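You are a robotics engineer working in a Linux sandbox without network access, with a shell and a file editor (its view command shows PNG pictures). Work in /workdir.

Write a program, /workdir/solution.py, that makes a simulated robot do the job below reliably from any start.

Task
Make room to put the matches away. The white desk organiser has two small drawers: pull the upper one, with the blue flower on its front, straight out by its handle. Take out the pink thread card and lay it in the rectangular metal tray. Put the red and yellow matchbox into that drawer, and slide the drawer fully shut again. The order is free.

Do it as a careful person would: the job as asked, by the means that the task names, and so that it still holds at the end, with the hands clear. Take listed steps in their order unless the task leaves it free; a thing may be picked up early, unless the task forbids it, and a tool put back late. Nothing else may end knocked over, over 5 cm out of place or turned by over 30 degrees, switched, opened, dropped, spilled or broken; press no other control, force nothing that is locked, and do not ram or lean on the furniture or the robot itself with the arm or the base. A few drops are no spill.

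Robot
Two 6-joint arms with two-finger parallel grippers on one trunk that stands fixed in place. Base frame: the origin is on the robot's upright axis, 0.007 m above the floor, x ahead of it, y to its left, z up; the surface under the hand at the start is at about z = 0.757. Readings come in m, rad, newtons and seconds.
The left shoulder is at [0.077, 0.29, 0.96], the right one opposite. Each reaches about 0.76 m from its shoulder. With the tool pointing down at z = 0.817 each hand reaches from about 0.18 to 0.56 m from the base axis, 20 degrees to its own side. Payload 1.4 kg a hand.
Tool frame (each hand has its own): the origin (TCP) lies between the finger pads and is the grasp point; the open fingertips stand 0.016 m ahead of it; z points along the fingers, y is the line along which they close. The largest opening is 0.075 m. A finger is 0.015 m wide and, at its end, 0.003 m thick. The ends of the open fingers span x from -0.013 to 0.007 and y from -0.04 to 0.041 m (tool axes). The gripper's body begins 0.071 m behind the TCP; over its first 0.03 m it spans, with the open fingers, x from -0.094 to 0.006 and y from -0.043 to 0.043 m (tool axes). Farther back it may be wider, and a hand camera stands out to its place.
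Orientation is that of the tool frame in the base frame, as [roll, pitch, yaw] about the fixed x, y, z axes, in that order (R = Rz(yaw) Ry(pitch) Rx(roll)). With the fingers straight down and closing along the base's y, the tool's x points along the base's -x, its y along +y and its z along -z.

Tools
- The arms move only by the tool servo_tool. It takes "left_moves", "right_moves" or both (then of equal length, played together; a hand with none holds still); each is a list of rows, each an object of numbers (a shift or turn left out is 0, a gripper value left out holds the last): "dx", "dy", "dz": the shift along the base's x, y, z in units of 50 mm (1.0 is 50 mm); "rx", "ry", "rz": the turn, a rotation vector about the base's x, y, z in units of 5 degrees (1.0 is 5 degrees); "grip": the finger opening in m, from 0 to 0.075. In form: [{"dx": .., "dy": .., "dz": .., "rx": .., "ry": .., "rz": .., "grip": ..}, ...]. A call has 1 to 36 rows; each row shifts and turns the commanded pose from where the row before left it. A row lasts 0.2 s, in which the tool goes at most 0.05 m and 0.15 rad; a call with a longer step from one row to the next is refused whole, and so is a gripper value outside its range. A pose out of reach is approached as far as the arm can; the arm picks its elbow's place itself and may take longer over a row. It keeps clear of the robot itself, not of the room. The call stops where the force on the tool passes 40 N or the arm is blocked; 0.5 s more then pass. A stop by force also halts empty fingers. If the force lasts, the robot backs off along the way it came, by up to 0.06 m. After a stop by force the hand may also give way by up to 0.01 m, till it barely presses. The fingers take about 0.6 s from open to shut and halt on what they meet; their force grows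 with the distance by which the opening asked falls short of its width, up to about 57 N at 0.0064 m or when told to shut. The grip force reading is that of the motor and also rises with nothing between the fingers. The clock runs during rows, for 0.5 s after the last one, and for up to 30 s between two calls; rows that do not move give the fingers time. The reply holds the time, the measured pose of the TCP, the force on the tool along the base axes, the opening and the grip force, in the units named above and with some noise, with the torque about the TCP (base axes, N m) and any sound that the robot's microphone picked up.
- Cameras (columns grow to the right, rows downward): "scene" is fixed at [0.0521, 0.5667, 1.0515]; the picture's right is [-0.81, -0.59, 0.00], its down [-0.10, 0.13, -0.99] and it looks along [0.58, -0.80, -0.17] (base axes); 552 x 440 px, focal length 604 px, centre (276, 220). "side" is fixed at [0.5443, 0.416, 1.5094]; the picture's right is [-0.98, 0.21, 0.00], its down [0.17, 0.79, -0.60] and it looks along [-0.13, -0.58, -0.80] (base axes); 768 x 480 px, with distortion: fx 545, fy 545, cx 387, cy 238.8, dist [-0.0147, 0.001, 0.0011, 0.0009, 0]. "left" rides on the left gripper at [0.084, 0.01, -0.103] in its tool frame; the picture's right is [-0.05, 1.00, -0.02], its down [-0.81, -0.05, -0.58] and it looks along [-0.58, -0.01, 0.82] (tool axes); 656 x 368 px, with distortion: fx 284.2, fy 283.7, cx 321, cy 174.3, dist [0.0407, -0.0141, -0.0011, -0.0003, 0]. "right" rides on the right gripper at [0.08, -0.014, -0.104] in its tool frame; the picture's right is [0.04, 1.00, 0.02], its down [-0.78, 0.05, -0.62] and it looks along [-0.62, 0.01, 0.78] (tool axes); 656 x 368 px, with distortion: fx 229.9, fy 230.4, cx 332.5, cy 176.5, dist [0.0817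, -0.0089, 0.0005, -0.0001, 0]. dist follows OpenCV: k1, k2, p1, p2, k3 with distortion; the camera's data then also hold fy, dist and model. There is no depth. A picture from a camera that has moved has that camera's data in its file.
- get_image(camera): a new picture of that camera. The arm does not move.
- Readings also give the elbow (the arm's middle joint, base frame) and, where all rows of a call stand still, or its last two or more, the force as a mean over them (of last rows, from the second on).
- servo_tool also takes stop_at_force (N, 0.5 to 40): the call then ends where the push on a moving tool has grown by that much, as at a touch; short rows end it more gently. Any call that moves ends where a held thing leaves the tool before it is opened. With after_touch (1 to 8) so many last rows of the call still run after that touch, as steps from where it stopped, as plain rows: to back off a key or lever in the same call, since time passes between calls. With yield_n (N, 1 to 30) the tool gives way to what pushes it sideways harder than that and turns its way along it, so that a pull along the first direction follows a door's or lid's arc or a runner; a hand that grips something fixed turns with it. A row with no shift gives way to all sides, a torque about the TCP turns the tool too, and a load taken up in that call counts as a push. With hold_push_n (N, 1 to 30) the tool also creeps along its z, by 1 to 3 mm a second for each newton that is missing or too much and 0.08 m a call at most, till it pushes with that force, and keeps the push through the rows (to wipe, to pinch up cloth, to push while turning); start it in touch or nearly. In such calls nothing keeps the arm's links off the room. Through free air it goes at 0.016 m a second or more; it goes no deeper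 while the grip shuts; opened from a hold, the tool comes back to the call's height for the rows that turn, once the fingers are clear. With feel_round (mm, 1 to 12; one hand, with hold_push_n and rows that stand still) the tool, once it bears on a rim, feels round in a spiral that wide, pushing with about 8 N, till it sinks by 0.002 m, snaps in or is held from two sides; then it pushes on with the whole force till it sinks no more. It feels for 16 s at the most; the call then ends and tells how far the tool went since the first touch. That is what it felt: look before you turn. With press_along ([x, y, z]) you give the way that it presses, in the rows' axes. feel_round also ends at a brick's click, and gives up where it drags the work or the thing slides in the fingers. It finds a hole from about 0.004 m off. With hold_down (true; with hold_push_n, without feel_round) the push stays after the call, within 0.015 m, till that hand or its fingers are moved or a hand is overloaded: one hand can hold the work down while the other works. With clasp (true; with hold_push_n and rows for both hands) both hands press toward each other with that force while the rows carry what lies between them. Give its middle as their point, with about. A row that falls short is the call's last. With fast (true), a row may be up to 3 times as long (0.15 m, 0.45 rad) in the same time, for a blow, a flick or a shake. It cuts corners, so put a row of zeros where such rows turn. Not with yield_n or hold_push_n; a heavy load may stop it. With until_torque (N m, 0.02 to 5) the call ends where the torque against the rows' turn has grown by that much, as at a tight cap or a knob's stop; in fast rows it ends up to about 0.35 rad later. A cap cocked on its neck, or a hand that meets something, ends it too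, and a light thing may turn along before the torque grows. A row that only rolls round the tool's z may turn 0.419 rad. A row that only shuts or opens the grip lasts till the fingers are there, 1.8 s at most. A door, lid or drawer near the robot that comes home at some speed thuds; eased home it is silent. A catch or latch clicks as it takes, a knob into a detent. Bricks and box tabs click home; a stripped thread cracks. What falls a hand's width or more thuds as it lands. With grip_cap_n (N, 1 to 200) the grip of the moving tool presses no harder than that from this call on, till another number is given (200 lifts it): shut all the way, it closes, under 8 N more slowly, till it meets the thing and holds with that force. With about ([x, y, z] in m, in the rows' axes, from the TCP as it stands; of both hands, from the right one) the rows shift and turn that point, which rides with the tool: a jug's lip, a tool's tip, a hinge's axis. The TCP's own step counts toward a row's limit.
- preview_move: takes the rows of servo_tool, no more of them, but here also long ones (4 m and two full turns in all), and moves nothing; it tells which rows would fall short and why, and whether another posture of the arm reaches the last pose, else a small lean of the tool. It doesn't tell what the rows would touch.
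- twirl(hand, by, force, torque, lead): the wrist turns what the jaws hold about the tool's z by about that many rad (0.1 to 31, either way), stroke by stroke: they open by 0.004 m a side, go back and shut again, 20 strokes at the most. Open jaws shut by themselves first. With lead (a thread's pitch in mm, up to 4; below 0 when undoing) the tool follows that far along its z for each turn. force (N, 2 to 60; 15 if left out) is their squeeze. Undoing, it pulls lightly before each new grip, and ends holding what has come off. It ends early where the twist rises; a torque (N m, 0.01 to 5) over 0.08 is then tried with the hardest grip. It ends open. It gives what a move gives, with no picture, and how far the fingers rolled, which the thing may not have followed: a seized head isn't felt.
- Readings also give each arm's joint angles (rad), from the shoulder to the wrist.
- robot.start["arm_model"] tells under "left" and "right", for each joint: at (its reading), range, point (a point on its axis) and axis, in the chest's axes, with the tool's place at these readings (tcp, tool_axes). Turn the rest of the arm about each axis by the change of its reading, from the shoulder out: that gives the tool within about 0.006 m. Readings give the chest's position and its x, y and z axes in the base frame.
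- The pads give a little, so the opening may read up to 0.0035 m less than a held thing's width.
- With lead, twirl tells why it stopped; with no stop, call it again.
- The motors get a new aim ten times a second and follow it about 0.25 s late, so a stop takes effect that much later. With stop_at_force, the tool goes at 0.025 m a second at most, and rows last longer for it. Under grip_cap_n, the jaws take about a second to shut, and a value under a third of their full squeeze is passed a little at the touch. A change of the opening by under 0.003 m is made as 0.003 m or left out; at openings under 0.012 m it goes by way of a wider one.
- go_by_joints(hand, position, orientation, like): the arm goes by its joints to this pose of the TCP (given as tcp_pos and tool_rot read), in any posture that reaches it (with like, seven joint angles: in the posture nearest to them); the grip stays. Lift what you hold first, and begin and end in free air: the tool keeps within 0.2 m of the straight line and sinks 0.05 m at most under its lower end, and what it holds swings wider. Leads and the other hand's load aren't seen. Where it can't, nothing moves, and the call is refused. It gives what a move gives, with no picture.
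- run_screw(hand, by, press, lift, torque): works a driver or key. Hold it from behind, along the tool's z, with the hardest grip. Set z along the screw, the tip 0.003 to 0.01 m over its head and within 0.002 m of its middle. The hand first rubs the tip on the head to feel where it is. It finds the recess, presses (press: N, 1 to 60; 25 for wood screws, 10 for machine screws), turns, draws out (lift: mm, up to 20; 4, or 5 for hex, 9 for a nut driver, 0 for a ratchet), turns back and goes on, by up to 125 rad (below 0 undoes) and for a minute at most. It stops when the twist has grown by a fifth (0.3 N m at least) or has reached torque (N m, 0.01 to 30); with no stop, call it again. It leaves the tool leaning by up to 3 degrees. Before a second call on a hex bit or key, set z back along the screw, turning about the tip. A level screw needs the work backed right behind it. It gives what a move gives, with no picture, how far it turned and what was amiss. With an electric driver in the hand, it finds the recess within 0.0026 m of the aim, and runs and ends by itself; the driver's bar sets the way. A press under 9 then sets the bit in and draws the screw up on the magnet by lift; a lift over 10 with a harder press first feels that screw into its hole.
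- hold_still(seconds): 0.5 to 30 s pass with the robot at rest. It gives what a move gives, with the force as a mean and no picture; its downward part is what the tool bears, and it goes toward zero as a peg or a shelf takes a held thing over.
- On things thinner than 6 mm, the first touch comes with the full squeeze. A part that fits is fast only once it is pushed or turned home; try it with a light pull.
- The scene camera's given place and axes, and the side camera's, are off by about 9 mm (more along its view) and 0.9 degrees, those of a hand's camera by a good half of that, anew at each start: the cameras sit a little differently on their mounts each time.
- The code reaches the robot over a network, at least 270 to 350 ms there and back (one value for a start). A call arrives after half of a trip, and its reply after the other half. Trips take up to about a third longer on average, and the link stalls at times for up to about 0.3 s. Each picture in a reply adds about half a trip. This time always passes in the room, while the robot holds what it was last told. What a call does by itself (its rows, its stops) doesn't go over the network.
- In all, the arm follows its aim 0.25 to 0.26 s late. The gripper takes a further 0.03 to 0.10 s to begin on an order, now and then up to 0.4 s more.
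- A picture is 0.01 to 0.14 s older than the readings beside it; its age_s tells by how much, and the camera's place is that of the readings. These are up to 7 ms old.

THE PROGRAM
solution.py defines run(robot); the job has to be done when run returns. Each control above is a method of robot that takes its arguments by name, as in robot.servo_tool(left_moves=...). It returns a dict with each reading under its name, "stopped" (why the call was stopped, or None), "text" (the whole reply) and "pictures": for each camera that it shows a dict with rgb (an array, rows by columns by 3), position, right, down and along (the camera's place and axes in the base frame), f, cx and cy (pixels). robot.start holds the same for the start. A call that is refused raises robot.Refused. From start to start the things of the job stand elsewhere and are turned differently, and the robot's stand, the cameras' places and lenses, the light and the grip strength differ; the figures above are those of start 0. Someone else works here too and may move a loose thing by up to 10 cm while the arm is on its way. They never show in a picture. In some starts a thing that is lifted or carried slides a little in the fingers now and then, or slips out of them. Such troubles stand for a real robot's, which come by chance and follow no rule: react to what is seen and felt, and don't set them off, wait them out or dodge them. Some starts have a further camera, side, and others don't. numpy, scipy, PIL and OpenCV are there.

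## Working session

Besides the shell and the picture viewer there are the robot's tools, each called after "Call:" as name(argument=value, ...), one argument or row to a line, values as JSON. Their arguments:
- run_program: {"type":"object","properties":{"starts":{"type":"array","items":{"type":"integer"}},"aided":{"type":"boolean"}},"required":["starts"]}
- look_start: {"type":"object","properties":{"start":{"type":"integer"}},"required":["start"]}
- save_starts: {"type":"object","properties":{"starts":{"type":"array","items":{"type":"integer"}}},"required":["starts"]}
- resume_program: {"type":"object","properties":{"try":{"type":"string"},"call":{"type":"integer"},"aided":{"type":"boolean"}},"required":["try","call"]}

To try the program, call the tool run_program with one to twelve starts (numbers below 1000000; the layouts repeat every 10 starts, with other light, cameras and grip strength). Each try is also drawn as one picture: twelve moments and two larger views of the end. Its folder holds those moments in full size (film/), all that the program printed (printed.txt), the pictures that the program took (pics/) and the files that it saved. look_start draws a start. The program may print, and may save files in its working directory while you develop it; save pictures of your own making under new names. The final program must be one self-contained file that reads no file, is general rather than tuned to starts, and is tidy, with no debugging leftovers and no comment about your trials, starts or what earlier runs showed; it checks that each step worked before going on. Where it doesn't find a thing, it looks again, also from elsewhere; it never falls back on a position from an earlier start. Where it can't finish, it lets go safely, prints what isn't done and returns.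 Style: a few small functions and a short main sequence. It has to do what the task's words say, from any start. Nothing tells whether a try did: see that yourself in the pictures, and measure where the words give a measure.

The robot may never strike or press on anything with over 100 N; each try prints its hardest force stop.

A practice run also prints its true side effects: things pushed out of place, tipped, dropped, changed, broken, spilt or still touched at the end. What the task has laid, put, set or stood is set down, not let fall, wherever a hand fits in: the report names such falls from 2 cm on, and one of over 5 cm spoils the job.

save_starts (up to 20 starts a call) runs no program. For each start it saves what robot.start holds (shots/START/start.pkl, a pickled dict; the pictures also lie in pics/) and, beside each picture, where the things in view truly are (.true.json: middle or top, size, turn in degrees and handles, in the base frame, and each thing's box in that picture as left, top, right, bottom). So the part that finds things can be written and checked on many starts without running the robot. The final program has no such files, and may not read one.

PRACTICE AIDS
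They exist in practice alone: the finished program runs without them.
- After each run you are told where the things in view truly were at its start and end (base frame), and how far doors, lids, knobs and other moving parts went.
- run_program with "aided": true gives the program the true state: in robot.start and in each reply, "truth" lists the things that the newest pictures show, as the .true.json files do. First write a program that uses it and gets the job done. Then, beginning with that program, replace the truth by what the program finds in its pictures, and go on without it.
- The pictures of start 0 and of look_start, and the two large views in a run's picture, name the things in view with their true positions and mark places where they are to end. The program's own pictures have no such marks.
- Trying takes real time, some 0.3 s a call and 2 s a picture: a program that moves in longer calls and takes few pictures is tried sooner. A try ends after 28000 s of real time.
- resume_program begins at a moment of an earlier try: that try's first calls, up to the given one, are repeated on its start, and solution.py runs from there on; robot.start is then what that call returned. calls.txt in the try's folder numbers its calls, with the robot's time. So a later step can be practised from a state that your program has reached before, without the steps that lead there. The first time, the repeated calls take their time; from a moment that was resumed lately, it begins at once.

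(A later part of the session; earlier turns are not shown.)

```bash
cd /workdir && cat final.sh && cat mk.sh && wc -l src/*.py && cat src/c_job.py
```

```text
cat src/[a-c]_*.py | grep -v "view.least = least" > solution.py; python3 -c "import ast;ast.parse(open('solution.py').read())"; wc -l solution.py; md5sum solution.py
cat src/[a-z]_*.py > solution.py; python3 -c "import ast;ast.parse(open('solution.py').read())"
  441 src/a_core.py
  122 src/b_things.py
  408 src/c_job.py
   75 src/z_dev.py
 1046 total


# ---------------------------------------------------------------- getting about

TIP = frame((-0.0055, 0, -0.015))  # the tool's origin as seen from between the fingertips
LOAD = np.array([(-0.024, y, 0.021) for y in (-0.02, 0, 0.02)])  # the far edge of a held thing (tool frame)
DRAWER_VIEW = hand_pose((-0.085, 0, 0.195), 0, 29)
LANE = -0.17  # up to this x a hand passes the open drawer at any height
SEARCH_PLACES = [(-0.2, -0.06, 0), (-0.18, -0.25, 0), (-0.04, 0, DRAWER_FLOOR), (-0.1, -0.12, 0), (-0.28, 0.02, 0),
                 (-0.28, -0.16, 0), (-0.12, 0.04, 0), (-0.2, -0.38, 0)]


def is_clear(arm, pose, grip):
    """Whether the hand at this pose has room to shut, and keeps off the organiser and what is round it."""
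    front, tray = -1000 * arm.desk.opening, arm.desk.boxes.get(TRAY)
    obstacles = np.array([((0, -65, 86), (120, 65, 118)), ((0, -330, 0), (120, 65, 46)),  # organiser
                          ((-2, -50, 118), (120, 42, 220)), ((-15, 68, 0), (200, 400, 330)),  # snow globe, rack
                          ((front - 12, -60, 46), (front + 2, 60, 85)), ((front, -60, 44), (0, 60, 47)),  # drawer
                          ((front, -60, 46), (120, -58, 85)), ((front, 58, 46), (120, 60, 85))]) / 1000
    sweep = np.linspace(*(FINGERTIPS * [1, grip / WIDE_OPEN, 1]), 16)
    points = apply(pose, np.vstack([*fingers(grip), sweep] + [LOAD] * bool(arm.holding())))
    if tray is not None and np.any((abs(beyond_rim(tray, points)) < 0.006) & (points[:, 2] < tray.size[2])):
        return False
    return not any(np.all((points > low - 0.002) & (points < high + 0.002), 1).any() for low, high in obstacles)


def route(arm, pose):
    """The way to the pose along the free lane in front of the organiser."""
    return [frame((min(0, LANE - end[0, 3]), 0, 0)) @ end for end in (arm.pose(), pose)] + [pose]


def travel(arm, pose, **options):
    return arm.move(*route(arm, pose), **options)


def park(arm):
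    pose = inv(arm.origin) @ hand_pose((0.24, 0.38 if arm.side == "left" else -0.45, 1.0), 0, 0)
    arm.move(raised(arm.pose(), max(0, 0.13 - arm.pose()[2, 3])), pose)


def look_at(arm, place):
    """A picture of the place from as steeply above as the arm reaches."""
    for tilt in (15, 20, 25, 30, 35, 45):
        pose = hand_pose(place, arm.bearing(place), tilt) @ frame((0.015, 0, -0.15))
        if is_clear(arm, pose, WIDE_OPEN) and arm.reaches(pose):
            break
    travel(arm, DRAWER_VIEW if in_drawer(place) else pose)
    view = arm.look()
    if in_drawer(place):
        follow_organiser(view)
    return view


def home_in(arm, thing, place, leeway):
    """The thing as measured in a picture aimed at it, beginning with a look at the place; or None."""
    for _ in range(3):
        box = spot(look_at(arm, place), thing, leeway)
        if box is None or norm(box.foot - place) < 0.04 or (in_drawer(place) and in_drawer(box.foot)):
            return box
        place = box.foot


def find(arm, thing):
    """Look for the thing where it last was, then all round, and then wherever something is roughly like it."""
    boxes = arm.desk.boxes
    places = ([boxes[thing].foot] if thing in boxes else []) + SEARCH_PLACES
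    likenesses = (spot(look_at(arm, place), thing, leeway=2) for place in places)
    for place, leeway in chain(zip(places, repeat(1)), ((box.foot, 1.3) for box in likenesses if box)):
        box = home_in(arm, thing, place, leeway)
        if box:
            boxes[thing] = box
            return box
    raise Covered(f"the {thing.name} is not to be seen")


# ---------------------------------------------------------------- finding the organiser

def survey(arm):
    """Look for the organiser from afar and anchor the arm roughly there."""
    for position, yaw in (((0.40, 0.17, 0.18), 0), ((0.40, 0.05, 0.18), -15), ((0.40, 0.30, 0.18), 5),
                          ((0.44, 0.12, 0.16), 0), ((0.33, 0.20, 0.18), 0)):
        arm.move(hand_pose(position, yaw, 35), grip=WIDE_OPEN)
        fit = spot_organiser(arm.look())
        if fit:
            arm.anchor = arm.anchor @ upright(fit[1][:3, 3], heading(fit[1][:, 0]))
            return
    raise Failure("the organiser is not to be seen")


def study(arm, needed, viewpoints):
    """Calibrate the arm on so many good pictures of the organiser, and anchor it there."""
    views, sightings = [arm.look()], []
    for viewpoint in viewpoints:
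        arm.move(hand_pose(*viewpoint), grip=WIDE_OPEN)
        views.append(arm.look())
        fit = spot_organiser(views[-1], expected=np.eye(4))
        if fit:
            good = abs(edge_errors(views[-1], fit[1], fit[2])) < 1
            sightings.append((views[-1], [part[good] for part in fit[2]]))
        if len(sightings) == needed:
            arm.anchor = arm.anchor @ calibrate(arm, sightings, find_fingertips(views), fit[1])
            return
    raise Failure(f"the {arm.side} camera does not show the organiser clearly")


def get_bearings(left, right):
    park(right)
    survey(left)
    study(left, 4, [((-0.11, 0, 0.16), 0, 35), ((-0.11, 0.01, 0.115), -5, 38), ((-0.11, 0, 0.14), 0, 55, 45),
                    ((-0.10, -0.01, 0.115), 5, 70, 90), ((-0.11, -0.03, 0.14), 8, 65, 70),
                    ((-0.10, -0.02, 0.15), 0, 45, 25), ((-0.12, -0.02, 0.14), 0, 38)])
    left.move(hand_pose((-0.12, 0.12, 0.16), 10, 55, 45))
    right.anchor = left.anchor
    study(right, 3, [((-0.13, -0.20, 0.18), 35, 35), ((-0.08, -0.16, 0.16), 30, 42),
                     ((-0.08, -0.16, 0.17), 42, 42, 30), ((-0.10, -0.17, 0.15), 38, 42, 15),
                     ((-0.11, -0.18, 0.15), 35, 40), ((-0.12, -0.15, 0.17), 25, 38)])
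    park(right)


# ---------------------------------------------------------------- the drawer

HALF_TURNED = hand_pose((-0.14, 0, 0.16), 10, 55, 45)


def inspect_drawer(arm):
    """How far the drawer stands out."""
    for position in ((-0.11, 0, 0.16), (-0.13, -0.04, 0.17), (-0.13, 0.02, 0.14)):
        travel(arm, hand_pose(position, 0, 35), grip=WIDE_OPEN)
        if follow_organiser(arm.look()):
            return arm.desk.opening
    raise Failure("the drawer is not to be seen")


def drawer_inside(arm):
    opening = arm.desk.opening
    return Box(np.array([-opening / 2 - 0.001, 0, DRAWER_FLOOR]), 0, (opening, DRAWER_WIDTH, 0.033))


def front_pose(arm):
    """The fingertips level at the foot of the drawers' front, one above the other."""
    for yaw, tilt in ((20, 80), (28, 80), (28, 74), (28, 68)):
        pose = hand_pose((0, -0.015, 0), yaw, tilt, 90) @ TIP
        if arm.reaches(*(frame((x, 0, HANDLE_HEIGHT)) @ pose for x in (0, -DRAWER_TRAVEL - 0.03))):
            return pose
    raise Failure("the drawer is out of reach")


def hold_pose(arm):
    """The fingers across the long partition of the organiser's low half."""
    for y, yaw, tilt in ((-0.17, 38, 62), (-0.19, 30, 64), (-0.205, 22, 66)):
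        pose = hand_pose((0.068, y, 0.057), yaw, tilt, 90) @ TIP
        if arm.reaches(pose):
            return pose
    raise Failure("the organiser is out of reach")


def pull(arm, front, opening):
    """Pinch the handle and draw the drawer out to its stop."""
    def at(x):
        return frame((x, 0, HANDLE_HEIGHT)) @ front

    away = at(-DRAWER_TRAVEL - 0.03)
    arm.move(HALF_TURNED, raised(away, 0.02), at(-opening - 0.03), grip=0.024)
    if arm.ease(at(-opening - 0.018), at(-opening - 0.004)):
        arm.set_grip(0, grip_cap_n=35)
        pinched, way = arm.pose(), opening - DRAWER_TRAVEL - 0.001
        if 0.0015 < arm.read("grip_width") < 0.008:
            arm.ease(*(frame((share * way, 0, 0)) @ pinched for share in (0.3, 0.8, 1)), most_lag=0.04)
        arm.set_grip(0.03)
    arm.move(away, raised(away, 0.02), HALF_TURNED, speed=0.1)


def push(arm, front, opening):
    """Ease the drawer home with the shut fingers on its front, under the handle."""
    def at(x):
        return frame((x, 0, FLOWER[2])) @ front

    away = at(-DRAWER_TRAVEL - 0.03)
    arm.move(HALF_TURNED, raised(away, 0.02), at(-opening - 0.03), grip=0)
    if arm.ease(at(-opening - 0.016), at(-0.6 * opening - 0.01), at(-0.01), most_lag=0.04):
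        arm.ease(at(0.003), speed=0.008)
    arm.move(away, raised(away, 0.02), HALF_TURNED, speed=0.1)


def slide_drawer(left, right, slide, is_there):
    """Pull or push the drawer, with the organiser held down, till it is seen to be there."""
    openings = [inspect_drawer(left)]
    while not is_there(openings[-1]):
        if len(openings) > 4 or (len(openings) > 2 and abs(openings[-1] - openings[-2]) < 0.003 < openings[-1]):
            raise Failure(f"the drawer stays {openings[-1]:.3f} m open")
        front, hold = front_pose(left), hold_pose(right)
        standby, near = frame((-0.16, -0.08, 0.11)) @ hold, frame((-0.06, -0.04, 0.06)) @ hold
        right.move(standby, near, raised(hold, 0.025), grip=0)
        if right.ease(raised(hold, 0.012), hold, most_lag=0.02) and right.press_down(20):
            slide(left, front, openings[-1])
        right.move(hold, raised(hold, 0.03), speed=0.07)
        right.move(near, standby)
        openings.append(inspect_drawer(left))
    park(right)


def open_drawer(left, right):
    slide_drawer(left, right, pull, lambda opening: opening > DRAWER_TRAVEL - 0.006)


def shut_drawer(left, right):
    slide_drawer(left, right, push, lambda opening: opening < 0.0012)


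# ---------------------------------------------------------------- picking and placing

def approaches(arm, foot, yaw, grip, roll=0):
    """Clear ways within reach, each a list of poses, that bring the fingertips down to the foot point."""
    top, tilts = (0.068, (36, 40, 44, 30)) if in_drawer(foot) else (0.045, (36, 40, 30, 22, 14))
    for tilt, slant in product(tilts, (0, 0.4, 0.8)):
        way = [upright(foot, yaw) @ hand_pose((0.002 - slant * height, 0, 0.002 + height), 0, tilt, roll) @ TIP
               for height in (top, 0.028, 0.012, 0)]
        if (all(is_clear(arm, pose, grip) for pose in way) and arm.reaches(way[0], way[-1])
                and arm.can_go(*route(arm, way[0]), way[-1], frame((-0.008, 0, 0)) @ way[-1])):
            yield way


def grasps(arm, box):
    """Ways to take the box, each with its width and a finger opening; the squarest and roomiest first."""
    bearing = 0 if in_drawer(box.foot) else arm.bearing(box.foot)
    sides = sorted((((box.yaw + 90 * k - bearing + 90) % 180 - 90, box.size[1 - k]) for k in (0, 1)),
                   key=lambda side: abs(side[0]) - 1000 * side[1])
    for skew, (turn, width), spare in product((0, -8, 8, -16, 16), sides, (0.025, 0.016)):
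        if abs(turn + skew) < 65 and is_flat(box):
            for way in approaches(arm, box.foot, bearing + turn + skew, width + spare):
                yield way, width, width + spare


def way_out(arm, box):
    """The shift that brings the box to the middle of the drawer, off the tray's rim or onto the open table."""
    if in_drawer(box.foot):
        return drawer_inside(arm).foot - box.foot
    tray = arm.desk.boxes[TRAY]
    gap, outward = beyond_rim(tray, [box.foot])[0], (box.foot - tray.foot) * (1, 1, 0)
    return np.copysign(0.03, gap) * outward / norm(outward) if gap < 0.04 else free_place(arm).foot - box.foot


def drags(arm, box):
    """Ways to set the shut fingers on the box, each with a shift that brings it into the open or tips it flat."""
    start, full_shift = box.foot + (0, 0, min(box.size[2], np.median(box.size))), way_out(arm, box)
    if not is_flat(box):
        across = upright((0, 0, 0), box.yaw)[:3, np.argmin(box.size)]
        full_shift = np.copysign(0.054, across @ full_shift) * across
        is_slender = box.size[2] > 2 * min(box.size)
        start += -full_shift / 3 if is_slender else full_shift / 12
    for off_middle, share, roll in product((-0.003, -0.01, -0.012, -0.014, 0.005), (1, 0.7, 0.4), (0, 90, -90)):
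        shift = frame(share * full_shift)
        for way in approaches(arm, start + (off_middle, 0, 0), 0, 0, roll):
            if is_clear(arm, shift @ way[-1], 0):
                yield way, shift


def drag(arm, box):
    """Move a thing that can't be grasped as it lies, with the fingertips on its top."""
    way, shift = next(drags(arm, box), (None, None))
    if way is None:
        raise Covered("there is no room for the fingers")
    if travel(arm, way[0], grip=0) and arm.ease(*way[1:]) and arm.press_down(3):
        way = [shift @ pose for pose in way]
        for _ in range(2):
            arm.send(in_steps(arm.left_to_go(way[-1]) * [1, 1, 0, 0, 0, 0], 0.02))
    arm.move(*way[::-1], frame((-0.04, 0, 0.04)) @ way[0], speed=0.06)


def pick(arm, thing, box, wary):
    """Take the thing, aiming by a last look from close by. If wary, only if that look shows it."""
    way, width, grip = next(grasps(arm, box), (None, None, None))
    if way is None:
        return drag(arm, box)
    travel(arm, way[0], grip=grip)
    seen = spot(arm.look(), thing)
    if seen and not is_flat(seen):
        return drag(arm, seen)
    if seen and norm(seen.foot - box.foot) < (0.012 if wary else 0.025):
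        way = [frame(seen.foot - box.foot) @ pose for pose in way]
    elif wary or seen:
        return
    if arm.ease(*way[1:]) and arm.read("wrist_force")[2] < 22:
        arm.load = thing
        arm.set_grip(0, grip_cap_n=10)
        if abs(arm.read("grip_width") - width) > 0.004:
            arm.set_grip(grip)
    arm.move(*way[-2::-1], speed=0.06)


def has_moved(arm, place):
    """Whether the place is the tray, and a last look shows it elsewhere."""
    seen = place is arm.desk.boxes.get(TRAY) and spot(arm.look(), TRAY)
    return bool(seen) and norm(seen.foot - place.foot) > 0.04


def lay(arm, place):
    """Set the held thing down as near the middle of the place as the arm reaches."""
    grip = arm.read("grip_width") + 0.014
    room = np.maximum(np.divide(place.size[:2], 2) - 0.042, 0)
    offsets = sorted(product(np.linspace(-room[0], room[0], 7), np.linspace(-room[1], room[1], 3), (0,)), key=norm)
    foot, way = next(((foot, way) for foot in apply(upright(place.foot, place.yaw), offsets) for way in
                      approaches(arm, foot, 0 if in_drawer(foot) else arm.bearing(foot), grip)), (None, None))
    if way is None:
        raise OutOfReach(f"the {arm.side} arm does not reach the place")
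    if travel(arm, way[0]) and not has_moved(arm, place):
        arm.desk.boxes[arm.load] = Box(foot, 0, arm.load.size)
        if arm.ease(*way[1:], most_lag=0.026):  # a thing that has slid in the fingers touches down early
            arm.set_grip(grip)
            arm.load = None
        arm.move(*way[-2::-1], speed=0.06)


def bring(arm, thing, locate_place):
    """Carry the thing over, again if it is missed or slips, till it is set down and seen in its place."""
    tried_at = np.inf
    for _ in range(10):
        place = locate_place(arm)
        if not arm.holding():
            arm.set_grip(WIDE_OPEN)
            box = find(arm, thing)
            if lies_in(box, place) and arm.load is not thing:
                return
            pick(arm, thing, box, wary=norm(box.foot - tried_at) > 0.005)
            tried_at = box.foot
        if arm.holding():
            lay(arm, place)
    raise Failure(f"the {thing.name} keeps slipping away")


# ---------------------------------------------------------------- the job

def locate_tray(arm):
    return find(arm, TRAY)


def locate_drawer(arm):
    look_at(arm, drawer_inside(arm).foot)
    return drawer_inside(arm)


def free_place(arm):
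    """The spot on the table, well in front of the drawer, that is farthest from the things seen."""
    spots = np.array(list(product((-0.2, -0.23, -0.26), (-0.12, -0.08, -0.04, 0), (0,))))
    room = np.min([beyond_rim(box, spots) for box in arm.desk.boxes.values()], 0)
    return Box(spots[np.minimum(room, 0.06).argmax()], 0, (0.1, 0.1, 0.02))


def clear_the_way(left, right):
    """Move the matchbox if it lies where the open drawer would keep the hand from it."""
    locate_tray(left)
    x, y, _ = find(left, MATCHBOX).foot
    if x > -0.155 and y > -0.13:
        place = free_place(left)
        bring(left, MATCHBOX, lambda arm: place)


def lay_card_in_tray(left, right):
    left.desk.boxes.setdefault(CARD, drawer_inside(left))
    try:
        bring(left, CARD, locate_tray)
    except Covered:
        shut_drawer(left, right)
        bring(left, CARD, locate_tray)
    except OutOfReach:
        withdraw(left)
        bring(right, CARD, locate_tray)
        park(right)


def put_matchbox_in_drawer(left, right):
    open_drawer(left, right)
    try:
        bring(left, MATCHBOX, locate_drawer)
    except Covered:
        shut_drawer(left, right)
        clear_the_way(left, right)
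        open_drawer(left, right)
        bring(left, MATCHBOX, locate_drawer)


def recheck_card(left, right):
    """See that the card still lies in the tray, and put it back if either has been moved."""
    lay_card_in_tray(left, right)


def withdraw(arm):
    """Set down what the hand still holds, and take it out of the way."""
    if arm.holding():
        with suppress(OutOfReach):
            lay(arm, free_place(arm))
    park(arm)


def run(robot):
    desk = Desk()
    left, right = Arm(robot, "left", desk), Arm(robot, "right", desk)
    steps = [get_bearings, clear_the_way, open_drawer, lay_card_in_tray, put_matchbox_in_drawer, shut_drawer,
             recheck_card]
    try:
        while steps:
            steps[0](left, right)
            steps.pop(0)
        print("done")
    except (Failure, robot.Refused) as trouble:
        print(f"Stopped, as {trouble}. Not done:", ", ".join(step.__name__.replace("_", " ") for step in steps))
    withdraw(left)
    withdraw(right)
```

```bash
cd /workdir && cat src/a_core.py
```

```text
"""Swap the thread card in the organiser's upper drawer for the matchbox.

The left hand works the drawer and carries the things; the right one holds the loose organiser down
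while the drawer slides. Each arm is guided by its own camera, calibrated on the organiser's edges.
Lengths are in metres and angles in degrees. Poses are 4 x 4 matrices in the organiser's frame:
its origin is at the foot of the drawers' front, x points into it, y to the left and z up.
"""
from collections import namedtuple
from contextlib import suppress
from itertools import chain, product, repeat

import cv2
import numpy as np
from numpy.linalg import inv, norm
from scipy import ndimage
from scipy.optimize import least_squares
from scipy.spatial.transform import Rotation

FINGERTIPS = np.array([[0.0055, -0.0395, 0.015], [0.0055, 0.0395, 0.015]])  # tool frame, fully open
FINGER = np.array([((5.5, 0, 15), (7, 0, -66)), ((5.5, 3, 15), (6, 11, -23)), ((6, 11, -23), (7, 29, -62)),
                   ((-7, 3, 15), (-92, 6, -62)), ((7, 29, -66), (-92, 20, -64))]) / 1000  # its edges, when shut
WIDE_OPEN = 0.075
ROUGH_TABLE_HEIGHT = 0.76


class Failure(Exception):
    """A step of the job could not be done."""


class Covered(Failure):
    """A thing can't be seen or got at where it lies."""


class OutOfReach(Failure):
    """A place is too far for this arm."""


# ---------------------------------------------------------------- geometry

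def frame(position=(0, 0, 0), rotvec=(0, 0, 0)):
    pose = np.eye(4)
    pose[:3, :3] = cv2.Rodrigues(np.array(rotvec, float))[0]
    pose[:3, 3] = position
    return pose


def upright(position, yaw):
    return frame(position, (0, 0, np.radians(yaw)))


def hand_pose(position, yaw, tilt, roll=0):
    """Fingers tilted from straight down toward the heading yaw, then rolled about themselves."""
    return upright(position, yaw) @ frame(rotvec=(0, np.radians(180 - tilt), 0)) @ upright((0, 0, 0), roll)


def raised(pose, height):
    return frame((0, 0, height)) @ pose


def apply(pose, points):
    return np.asarray(points, float) @ pose[:3, :3].T + pose[:3, 3]


def between(a, b):
    """The shift and the rotation vector (base axes) that lead from pose a to pose b."""
    return np.r_[b[:3, 3] - a[:3, 3], Rotation.from_matrix(b[:3, :3] @ a[:3, :3].T).as_rotvec()]


def displaced(pose, step):
    moved = frame(rotvec=step[3:]) @ pose
    moved[:3, 3] = pose[:3, 3] + step[:3]
    return moved


def in_steps(way, speed):
    """A shift and turn, cut into the equal steps that rows of 0.2 s make at that speed."""
    count = int(max(norm(way[:3]) / (0.2 * speed), norm(way[3:]) / 0.12)) + 1
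    return [way / count] * count


def as_row(step):
    return dict(zip(("dx", "dy", "dz", "rx", "ry", "rz"), np.r_[step[:3] / 0.05, np.degrees(step[3:]) / 5].tolist()))


def heading(vector):
    return np.degrees(np.arctan2(vector[1], vector[0]))


def fingers(grip):
    """Points on the edges of either finger at that opening, in the tool frame."""
    points = np.linspace(FINGER[:, 0], FINGER[:, 1], 24).reshape(-1, 3) + [0, grip / 2, 0]
    return [points, points * [1, -1, 1]]


def edges(*lines, spacing=0.005):
    """Points along line segments given in millimetres, each with its direction (n x 2 x 3)."""
    points = []
    for a, b in np.array(lines, float) / 1000:
        count = max(3, int(norm(b - a) / spacing))
        points += [(a + (k + 0.5) / count * (b - a), (b - a) / norm(b - a)) for k in range(count)]
    return np.array(points)


# ---------------------------------------------------------------- the arm

class Desk:
    """What has been seen: how the organiser has slid, how far its drawer stands out, where things lie."""

    def __init__(self):
        self.slid, self.opening, self.boxes = np.eye(4), 0.0, {}


class Arm:
    """One arm. Its poses count from the organiser and allow for the joints' offsets."""
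    JOINTS = [0, 1, 3, 4, 5, 6]
    STIFFNESS = np.array([80, 80, 80, 14, 14, 14])  # N m / rad
    MOST_GIVE = 0.19  # a tool much farther than this from its aim counts as blocked

    def __init__(self, robot, side, desk):
        self.robot, self.side, self.desk, self.reading = robot, side, desk, robot.start
        model, chest = robot.start["arm_model"][side], robot.start["chest position"]
        self.home, self.limits, self.axes, points = (
            np.array(model[key], float)[self.JOINTS] for key in ("at", "range", "axis", "point"))
        self.points = points + chest
        self.home_tool = frame(np.add(model["tcp"], chest),
                               Rotation.from_matrix(np.transpose(model["tool_axes"])).as_rotvec())
        self.offsets = np.zeros(6)
        self.mount_error = np.eye(4)
        self.anchor = frame((0, 0, ROUGH_TABLE_HEIGHT))  # where this arm first sees the organiser (base frame)
        self.aim, self.grip, self.load = self.read_pose(), WIDE_OPEN, None

    @property
    def origin(self):
        return self.anchor @ self.desk.slid

    def read(self, name):
        return np.array(self.reading[f"{self.side}_{name}"], float)

    def read_pose(self):
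        return frame(self.read("tcp_pos"), Rotation.from_euler("xyz", self.read("tool_rot")).as_rotvec())

    def joints(self):
        return self.read("joint angles")[self.JOINTS]

    def forward(self, joints):
        pose = np.eye(4)
        for point, axis, turn in zip(self.points, self.axes, joints - self.home):
            pose = pose @ frame(point, axis * turn) @ frame(-point)
        return pose @ self.home_tool

    def corrected(self, read_pose, joints):
        return inv(self.origin) @ read_pose @ inv(self.forward(joints)) @ self.forward(joints + self.offsets)

    def pose(self):
        return self.corrected(self.read_pose(), self.joints())

    def solve(self, pose, margin=0.0):
        """The joint readings that bring the tool nearest to pose, and by how much they miss it."""
        low, high = self.limits[:, 0] + margin, self.limits[:, 1] - margin
        pose = self.origin @ pose
        fit = least_squares(lambda q: between(self.forward(q + self.offsets), pose) * [1, 1, 1, 0.2, 0.2, 0.2],
                            np.clip(self.joints(), low + 1e-3, high - 1e-3), bounds=(low, high), xtol=1e-4)
        return fit.x, norm(fit.fun)

    def reaches(self, *poses):
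        """Whether it gets to each pose with the elbow still bent and no joint at its end."""
        return all(miss < 0.0005 and joints[2] > 0.55 for joints, miss in (self.solve(pose, 0.06) for pose in poses))

    def legs(self, poses):
        """The shifts and turns that lead the commanded pose through these poses."""
        aims = [self.aim]
        for pose in poses:
            joints = self.solve(pose)[0]
            aims.append(self.origin @ pose @ inv(self.forward(joints + self.offsets)) @ self.forward(joints))
        return [between(a, b) for a, b in zip(aims, aims[1:])]

    def can_go(self, *poses):
        preview = self.robot.preview_move(**{f"{self.side}_moves": [as_row(leg) for leg in self.legs(poses)]})
        return "fall short" not in preview["text"]

    def send(self, steps, grip=None, **options):
        """Shift the commanded pose row by row; tell whether all rows were played."""
        rows = [as_row(step) for step in steps]
        if grip is not None:
            self.grip = rows[0]["grip"] = float(np.clip(grip, 0, WIDE_OPEN))
        for first in range(0, len(rows), 36):
            self.reading = self.robot.servo_tool(**{f"{self.side}_moves": rows[first:first + 36]}, **options)
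            if self.reading["stopped"] or "out of reach" in self.reading["text"]:
                self.aim = self.read_pose()
                return False
        for step in steps:
            self.aim = displaced(self.aim, step)
        return True

    def move(self, *poses, speed=0.15, **options):
        """Go through the poses along straight lines."""
        return self.send([step for leg in self.legs(poses) for step in in_steps(leg, speed)], **options)

    def left_to_go(self, pose):
        return between(self.origin @ self.pose(), self.origin @ pose)

    def ease(self, *poses, speed=0.04, most_lag=0.016):
        """Creep through the poses by what is left to go, which works off the lag of the joints."""
        return all(self.send(in_steps(self.left_to_go(pose), speed)) and norm(self.left_to_go(pose)[:3]) < most_lag
                   for pose in poses)

    def press_down(self, force):
        """Bear on what the tool touches, by aiming as far past it as the soft joints will give."""
        joints = self.joints()
        here = self.forward(joints)
        levers = np.array([between(here, self.forward(joints + step))[2] for step in 1e-4 * np.eye(6)]) / 1e-4
        way = between(self.aim, self.forward(joints - force * levers / self.STIFFNESS))
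        return self.send([way * min(1, self.MOST_GIVE / norm(way[:3])) / 12] * 12)

    def set_grip(self, grip, **options):
        self.send([np.zeros(6)] * 2, grip, **options)

    def holding(self):
        return self.grip == 0 and self.read("grip_width") > 0.008 and self.read("grip_force") > 2.5

    def bearing(self, point):
        return heading(point - apply(inv(self.origin), self.points[0]))

    def look(self):
        return View(self, self.robot.get_image(camera=self.side)["pictures"][self.side])


# ---------------------------------------------------------------- pictures

class View:
    """A picture from the hand's camera, with the arm's readings at that moment."""

    def __init__(self, arm, picture):
        self.arm, self.read_pose, self.joints = arm, arm.read_pose(), arm.joints()
        self.grip = arm.read("grip_width")
        self.rgb = cv2.GaussianBlur(np.asarray(picture["rgb"], np.float32), (0, 0), 0.7)
        self.lens = np.array([[picture["f"], 0, picture["cx"]],
                              [0, picture.get("fy", picture["f"]), picture["cy"]], [0, 0, 1]])
        self.distortion = np.array(picture.get("dist", np.zeros(5)), float)
        axes = Rotation.from_matrix(np.transpose([picture["right"], picture["down"], picture["along"]]))
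        self.mount = inv(self.read_pose) @ frame(picture["position"], axes.as_rotvec())
        self.place_camera()

    def place_camera(self):
        self.tool = self.arm.corrected(self.read_pose, self.joints)
        self.camera = self.tool @ self.mount @ self.arm.mount_error

    def project(self, pose, points):
        """The pixels at which points, given in the frame pose, appear."""
        x, y, z = np.moveaxis(apply(inv(self.camera) @ pose, points), -1, 0)
        x, y = np.clip(x / np.maximum(z, 1e-3), -2, 2), np.clip(y / np.maximum(z, 1e-3), -1.5, 1.5)
        k1, k2, p1, p2, k3 = self.distortion
        r = np.minimum(x * x + y * y, 2.2)  # the lens model holds only within the picture
        gain = 1 + r * (k1 + r * (k2 + r * k3))
        bent = np.stack([x * gain + 2 * p1 * x * y + p2 * (r + 2 * x * x),
                         y * gain + p1 * (r + 2 * y * y) + 2 * p2 * x * y], -1)
        return bent * np.diag(self.lens)[:2] + self.lens[:2, 2]

    def on_level(self, pixels, height):
        """Where the rays through these pixels meet the level plane at that height (n x 3)."""
        flat = cv2.undistortPoints(np.array(pixels, float).reshape(-1, 1, 2), self.lens, self.distortion)[:, 0]
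        rays = np.c_[flat, np.ones(len(flat))] @ self.camera[:3, :3].T
        return self.camera[:3, 3] + rays * (height - self.camera[2, 3]) / np.minimum(rays[:, 2:], -1e-3)

    def unhidden(self):
        """The pixels that show the room: not the fingers, the gripper or the picture's margin."""
        mask = np.pad(np.ones(np.subtract(self.rgb.shape[:2], 2), np.uint8), 1)
        gripper = list(product((0.008, -0.03), (-0.07, 0.07), (-0.064, -0.11)))
        for corners in (*fingers(self.grip), gripper):
            cv2.fillConvexPoly(mask, cv2.convexHull(self.project(self.tool, corners).astype(np.int32)), 0)
        return cv2.erode(mask, np.ones((7, 7), np.uint8)) > 0

    def tints(self):
        """Redness, blueness and brightness (all logarithmic), each less that of the pink table."""
        red, green, blue = np.moveaxis(np.log(self.rgb + 4), -1, 0)
        tints = np.array([red - green, blue - green, red])
        table = (abs(tints[0] - 0.42) < 0.25) & (abs(tints[1] - 0.1) < 0.25) & (red > np.log(80))
        return tints - np.median(tints[:, table], axis=1)[:, None, None]

    def blue_patches(self):
        """How much bluer each pixel is than its surroundings."""
        red, green, blue = np.moveaxis(np.log(cv2.GaussianBlur(self.rgb, (0, 0), 0.7) + 8), -1, 0)
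        bluer = cv2.morphologyEx(blue - red, cv2.MORPH_TOPHAT, np.ones((61, 61), np.uint8))
        return bluer * (blue - green > np.median(blue - green) + 0.08) * (blue > np.log(60))

    def thin_lines(self):
        """How much each pixel is part of a thin dark line, and of a thin bright one."""
        grey, window = self.rgb.mean(2), np.ones((7, 7), np.uint8)
        closed, opened = (cv2.morphologyEx(grey, op, window) for op in (cv2.MORPH_CLOSE, cv2.MORPH_OPEN))
        return (closed - grey) / (closed + 20), (grey - opened) / (grey + 20)


def sample(image, pixels):
    return ndimage.map_coordinates(image, [pixels[..., 1], pixels[..., 0]], order=1)


def blobs(mask, least):
    """The connected patches of a mask that have at least that many pixels, largest first."""
    count, labels, stats, _ = cv2.connectedComponentsWithStats(mask.astype(np.uint8))
    return [labels == k for k in sorted(range(1, count), key=lambda k: -stats[k, 4]) if stats[k, 4] >= least]


def match_edges(view, pose, model, strength, reach):
    """For each point of the model's edges, the strongest line within reach pixels across it."""
    points = model[:, 0]
    pixels = view.project(pose, points)
    along = view.project(pose, points + 1e-3 * model[:, 1]) - pixels
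    across = along[:, ::-1] * [1, -1] / (norm(along, axis=1, keepdims=True) + 1e-9)
    shifts = np.arange(-reach, reach + 0.01, 0.25)
    profile = ndimage.gaussian_filter1d(sample(strength, pixels[:, None] + shifts[:, None] * across[:, None]), 3)
    peak = (profile * np.exp(-0.15 * (shifts / reach) ** 2)).argmax(1)
    found = (profile.max(1) > 1) & (peak > 0) & (peak < len(shifts) - 1)
    return points[found], (pixels + shifts[peak, None] * across)[found], across[found]


def edge_errors(view, pose, matches):
    points, pixels, across = matches
    return ((view.project(pose, points) - pixels) * across).sum(1)


def fit_edges(view, pose, layers, reaches, firmness=(20, 20, 20, 5, 5, 5)):
    """Move the pose till the edges of each (model, strength) layer lie on the picture's lines."""
    for reach in reaches:
        matches = [np.vstack(part) for part in zip(*(match_edges(view, pose, *layer, reach) for layer in layers))]
        fit = least_squares(lambda x: np.r_[edge_errors(view, pose @ frame(x[:3], x[3:]), matches), x * firmness],
                            np.zeros(6), loss="cauchy", f_scale=reach / 5, x_scale=[0.01] * 3 + [0.05] * 3)
        pose = pose @ frame(fit.x[:3], fit.x[3:])
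    share = (abs(edge_errors(view, pose, matches)) < 0.7).sum() / sum(len(model) for model, _ in layers)
    return share, pose, matches


def find_fingertips(views):
    """The pixels of both fingertips: the ends of what stays dark in all the views."""
    brightest, tips = np.max([view.rgb.max(2) for view in views], 0), []
    ahead, aside = np.mgrid[-40:40:0.25, -40:40:0.25]
    for tip in FINGERTIPS:
        end, root = views[0].project(views[0].tool, [tip, tip - [0.01, 0, 0.026]])
        way = (end - root) / norm(end - root)
        pixels = end + ahead[..., None] * way + aside[..., None] * way[::-1] * [1, -1]
        patch = sample(brightest, pixels)
        dark, light = np.percentile(patch, [3, 70])
        labels = ndimage.label(patch < dark + 0.4 * (light - dark))[0]
        finger = labels == np.bincount(labels[0], minlength=2)[1:].argmax() + 1
        tips.append(pixels[finger & (ahead > ahead[finger].max() - 1.5)].mean(0))
    return np.array(tips)


# ---------------------------------------------------------------- the organiser

GAPS = edges(((0, 61.5, 4), (0, 61.5, 85)), ((0, -61.5, 4), (0, -61.5, 85)),
             *(((0, 60, z), (0, -60, z)) for z in (2.5, 43.3, 86)))
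RIMS = edges(((0.6, 62, 117.7), (0.6, -62, 117.7)), ((1.5, -68, 40.6), (1.5, -228, 40.6)),
             ((60, -80, 61.8), (60, -226, 61.8)), ((3.4, -232, 43.7), (116, -232, 82.2)),
             *(((5, y, 118), (115, y, 118)) for y in (-63.7, 63.7)),
             *(((6, y, 39.4), (50, y, 39.4)) for y in (-112.2, -164.6)), spacing=0.008)
FLOWER = np.array([0, 0.0095, 0.063])
HANDLE_HEIGHT, DRAWER_FLOOR, DRAWER_WIDTH, DRAWER_TRAVEL = 0.082, 0.0515, 0.116, 0.085


def blue_spots(view):
    mask = cv2.morphologyEx(np.uint8(view.blue_patches() > 0.3), cv2.MORPH_CLOSE, np.ones((5, 5), np.uint8))
    return [np.argwhere(blob).mean(0)[::-1] for blob in blobs(mask, 25)[:12]]


def spot_organiser(view, expected=None):
    """Fit the organiser's edges round each blue spot; give the best (pose, matches), or None."""
    dark, bright = view.thin_lines()
    layers = [(GAPS, dark / 0.08), (RIMS, bright / 0.05)]
    blurred = [(model, cv2.GaussianBlur(np.minimum(strength, 3), (0, 0), 1.5)) for model, strength in layers]
    eye, best = view.camera[:3, 3], (0.55, None, None)
    for spot in blue_spots(view):
        ray = view.on_level(spot, FLOWER[2])[0] - eye
        yaws, scales = (-20, -10, 0, 10, 20), np.geomspace(0.72, 1.4, 28)
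        if expected is not None:
            toward = apply(expected, FLOWER) - eye
            ray *= norm(toward) / norm(ray)
            yaws, scales = [heading(expected[:, 0])], np.geomspace(0.88, 1.14, 14)
            if norm(ray - toward) > 0.25 * norm(toward):
                continue
        guesses = [frame(eye + scale * ray, np.radians(roll) * ray / norm(ray)) @ upright((0, 0, 0), yaw)
                   @ frame(-FLOWER) for scale, yaw, roll in product(scales, yaws, range(-8, 9, 2))]
        guesses.sort(key=lambda pose: -sum(sample(strength, view.project(pose, model[:, 0])).sum()
                                           for model, strength in blurred))
        for guess in guesses[:4]:
            fit = fit_edges(view, guess, layers, (5, 4, 3, 2, 2))
            if fit[0] > best[0] and fit[1][2, 2] > 0.975 and abs(fit[1][2, 3]) < 0.07:
                best = fit
    return best if best[1] is not None else None


def calibrate(arm, sightings, tips, organiser):
    """Find the joint offsets, camera mount and upright organiser that explain all sightings."""
    spread = np.r_[[0.004] * 3, [0.04] * 3, [0.006] * 3, [0.008] * 3]

    def errors(x):
        arm.offsets, arm.mount_error = x[:6], frame(x[6:9], x[9:12])
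        parts = [0.5 * x[:12] / spread]
        for view, matches in sightings:
            view.place_camera()
            parts.append(0.3 * edge_errors(view, upright(x[12:15], x[15]), matches))
        return np.concatenate(parts + [(view.project(view.tool, FINGERTIPS) - tips).ravel()])

    start = np.r_[np.zeros(12), organiser[:3, 3], heading(organiser[:, 0])]
    x = least_squares(errors, start, loss="soft_l1", x_scale=np.r_[spread, 0.01, 0.01, 0.01, 1]).x
    errors(x)
    return upright(x[12:15], x[15])


def track_organiser(view):
    """Where the organiser stands if it has slid a little, judged by its rims alone; or None."""
    bright = view.thin_lines()[1] / 0.05 * view.unhidden()
    blurred = cv2.GaussianBlur(np.minimum(bright, 3), (0, 0), 1.5)
    shifts = np.arange(-0.021, 0.022, 0.003)
    guess = max((upright((x, y, 0), yaw) for x, y, yaw in product(shifts, shifts, np.arange(-7.5, 8, 1.5))),
                key=lambda pose: sample(blurred, view.project(pose, RIMS[:, 0])).sum())
    share, pose, _ = fit_edges(view, guess, [(RIMS, bright)], (4, 3, 2, 2), (20, 20, 1000, 300, 300, 5))
    return pose if share > 0.5 else None


def drawer_opening(view, organiser):
    """How far the upper drawer stands out, by the lower edge of its flower; or None."""
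    openings, angles = np.arange(-0.006, DRAWER_TRAVEL + 0.008, 0.0005), np.radians(np.arange(185, 360, 5))
    centres = FLOWER - openings[:, None, None] * [1, 0, 0]
    spokes = np.c_[0 * angles, np.cos(angles), np.sin(angles)]
    blue = view.blue_patches()
    inner, outer = (sum(sample(blue, view.project(organiser, centres + radius * spokes)).mean(1) for radius in radii)
                    for radii in ((0.007, 0.0085, 0.010), (0.0115, 0.013, 0.0145)))
    return openings[(inner - outer).argmax()] if (inner - outer).max() > 0.45 else None


def follow_organiser(view):
    """Bring its place and its drawer's opening up to date; tell whether the view shows both."""
    desk, pose = view.arm.desk, track_organiser(view)
    if pose is None:
        return False
    opening = drawer_opening(view, pose)
    desk.slid = desk.slid @ upright((*pose[:2, 3], 0), heading(pose[:, 0]))
    if opening is not None:
        desk.opening = np.clip(opening, 0, DRAWER_TRAVEL)
    view.place_camera()
    return opening is not None
```

```bash
cd /workdir && cat src/b_things.py
```

```text
# ---------------------------------------------------------------- the loose things

Thing = namedtuple("Thing", "name size masks")
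Box = namedtuple("Box", "foot yaw size")


def card_masks(red, blue, light):
    """Its deep pink, judged strictly and loosely; but not the label within the matchbox's yellow border."""
    label = cv2.morphologyEx(np.uint8(blue < -0.6), cv2.MORPH_CLOSE, np.ones((61, 61), np.uint8)) > 0
    pink = (red < 1) & (blue > -0.15) & (blue < 0.15 + 0.7 * red) & ~label
    return [("whole", pink & (red > least)) for least in (0.25, 0.15, 0)]


def matchbox_masks(red, blue, light):
    """Its yellow top alone, and the whole box with its dark brown sides; each strictly and loosely."""
    dark = (light < -0.7) & (red > -0.3)
    return ([("top", blue < most) for most in (-0.85, -0.5)]
            + [("whole", (blue < 2.6 * most) | (dark & (blue < most))) for most in (-0.17, -0.1)])


CARD = Thing("thread card", (0.030, 0.045, 0.012), card_masks)
MATCHBOX = Thing("matchbox", (0.050, 0.035, 0.020), matchbox_masks)
TRAY = Thing("tray", (0.190, 0.130, 0.016), None)
TRAY_FLOOR = 0.004


def in_drawer(point):
    return point[2] >= DRAWER_FLOOR


def is_flat(box):
    return box.size[2] == min(box.size)


def drawer_mouth(view):
    """The pixels that look into the open drawer."""
    corners = view.project(np.eye(4), list(product((-0.077, 0), (-0.057, 0.057), (0.086,))))
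    return cv2.fillConvexPoly(np.zeros(view.rgb.shape[:2], np.uint8), cv2.convexHull(np.int32(corners)), 1) > 0


def outlines(mask, visible):
    """The hull of each solid patch, and which of its corners are its own and not where it is cut off."""
    mask = cv2.morphologyEx(cv2.medianBlur(np.uint8(mask & visible), 3), cv2.MORPH_CLOSE, np.ones((5, 5)))
    inner = ndimage.binary_erosion(visible, iterations=3)
    for blob in blobs(mask, 80)[:15]:
        hull = cv2.convexHull(cv2.findNonZero(np.uint8(blob)))[:, 0]
        yield hull, inner[hull[:, 1], hull[:, 0]]


def fit_box(view, hull, own, size, floor, part):
    """Stand a box on that floor so that it (or just its top) fills the hull; give misfit and box."""
    yaws, angles, rounding = np.arange(0, 180, 2), np.radians(np.arange(0, 360, 4)), 0.006
    ways = np.c_[np.cos(angles), np.sin(angles)]
    levels = [floor + size[2]] + [floor] * (part == "whole")
    reaches = np.array([view.on_level(hull, level)[:, :2] @ ways.T for level in levels])
    shown = own[reaches[0].argmax(0)]
    if shown.mean() < (0.4 if floor else 0.7):
        return np.inf, None
    ways, turns = ways[shown], angles[shown] - np.radians(yaws)[:, None]
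    widths = (size[0] - rounding) * abs(np.cos(turns)) + (size[1] - rounding) * abs(np.sin(turns)) + rounding
    middles = reaches.max(1).min(0)[shown] - widths / 2
    centres = middles @ np.linalg.pinv(ways).T
    errors = middles - centres @ ways.T
    misfits = (errors.std(1) + 0.4 * abs(errors.mean(1))) / shown.mean() ** 2
    best = misfits.argmin()
    return misfits[best], Box(np.r_[centres[best], floor], yaws[best], size)


def is_likely(view, foot):
    """Whether a thing can lie there, near enough to be told from others."""
    return -0.08 < foot[0] < 0.02 if in_drawer(foot) else foot[0] < 0 and norm(foot - view.camera[:3, 3]) < 0.45


def spot_small_thing(view, thing, leeway):
    """The patch that best has the thing's colours and shape, on the table or in the drawer; or None."""
    unhidden, mouth = view.unhidden(), drawer_mouth(view)
    least, best = 0.0022 * leeway, None
    for part, mask in thing.masks(*view.tints()):
        for floor, visible in ((0, unhidden & ~mouth), (DRAWER_FLOOR, unhidden & mouth)):
            for (hull, own), side in product(outlines(mask, visible), range(3 if part == "whole" else 1)):
                misfit, box = fit_box(view, hull, own, np.roll(thing.size, side), floor, part)
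                misfit = misfit * (0.4 if floor else 1) + 0.0007 * bool(side)
                if misfit < least and is_likely(view, box.foot):
                    least, best = misfit, box
    view.least = least
    return best


def spot_tray(view):
    """Match a grey rectangle in a pink surround against the table as seen from above; or None."""
    redness, unhidden, cell = view.tints()[0], view.unhidden(), 0.004
    x, y = np.mgrid[-0.5:0.03:cell, -0.65:0.15:cell]
    pixels = view.project(np.eye(4), np.stack([x, y, np.full_like(x, TRAY.size[2])], -1))
    grey, pink = (sample(np.float32(unhidden & (abs(redness - tint) < 0.17)), pixels) for tint in (-0.4, 0))
    most, best = 0.52, None
    for yaw in range(0, 180, 4):
        offsets = np.moveaxis(np.mgrid[-34:35, -34:35], 0, -1) * cell @ upright((0, 0, 0), yaw)[:2, :2]
        outside = (abs(offsets) - np.divide(TRAY.size[:2], 2)).max(-1)
        inner, ring = (cv2.filter2D(image, -1, part / part.sum(), borderType=cv2.BORDER_CONSTANT) for image, part in
                       ((grey - 2 * pink, outside < 0), (pink - grey, abs(outside - 0.014) < 0.008)))
        score = np.minimum(inner, ring + 0.2)
        peak = np.unravel_index(score.argmax(), score.shape)
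        if score[peak] > most:
            most, best = score[peak], Box(np.array([x[peak], y[peak], TRAY_FLOOR]), yaw, TRAY.size)
    return best


def spot(view, thing, leeway=1):
    return spot_tray(view) if thing is TRAY else spot_small_thing(view, thing, leeway)


def beyond_rim(box, points):
    """How far each point lies outside the box's outline; less than 0 within it."""
    return (abs(apply(inv(upright(box.foot, box.yaw)), points)) - np.divide(box.size, 2))[:, :2].max(1)


def lies_in(box, place):
    """Whether the box lies flat on the floor of that place, within its rim."""
    corners = apply(upright(box.foot, box.yaw), np.array(list(product((-0.5, 0.5), (-0.5, 0.5), (0,)))) * box.size)
    return is_flat(box) and in_drawer(box.foot) == in_drawer(place.foot) and beyond_rim(place, corners).max() < 0.003
```

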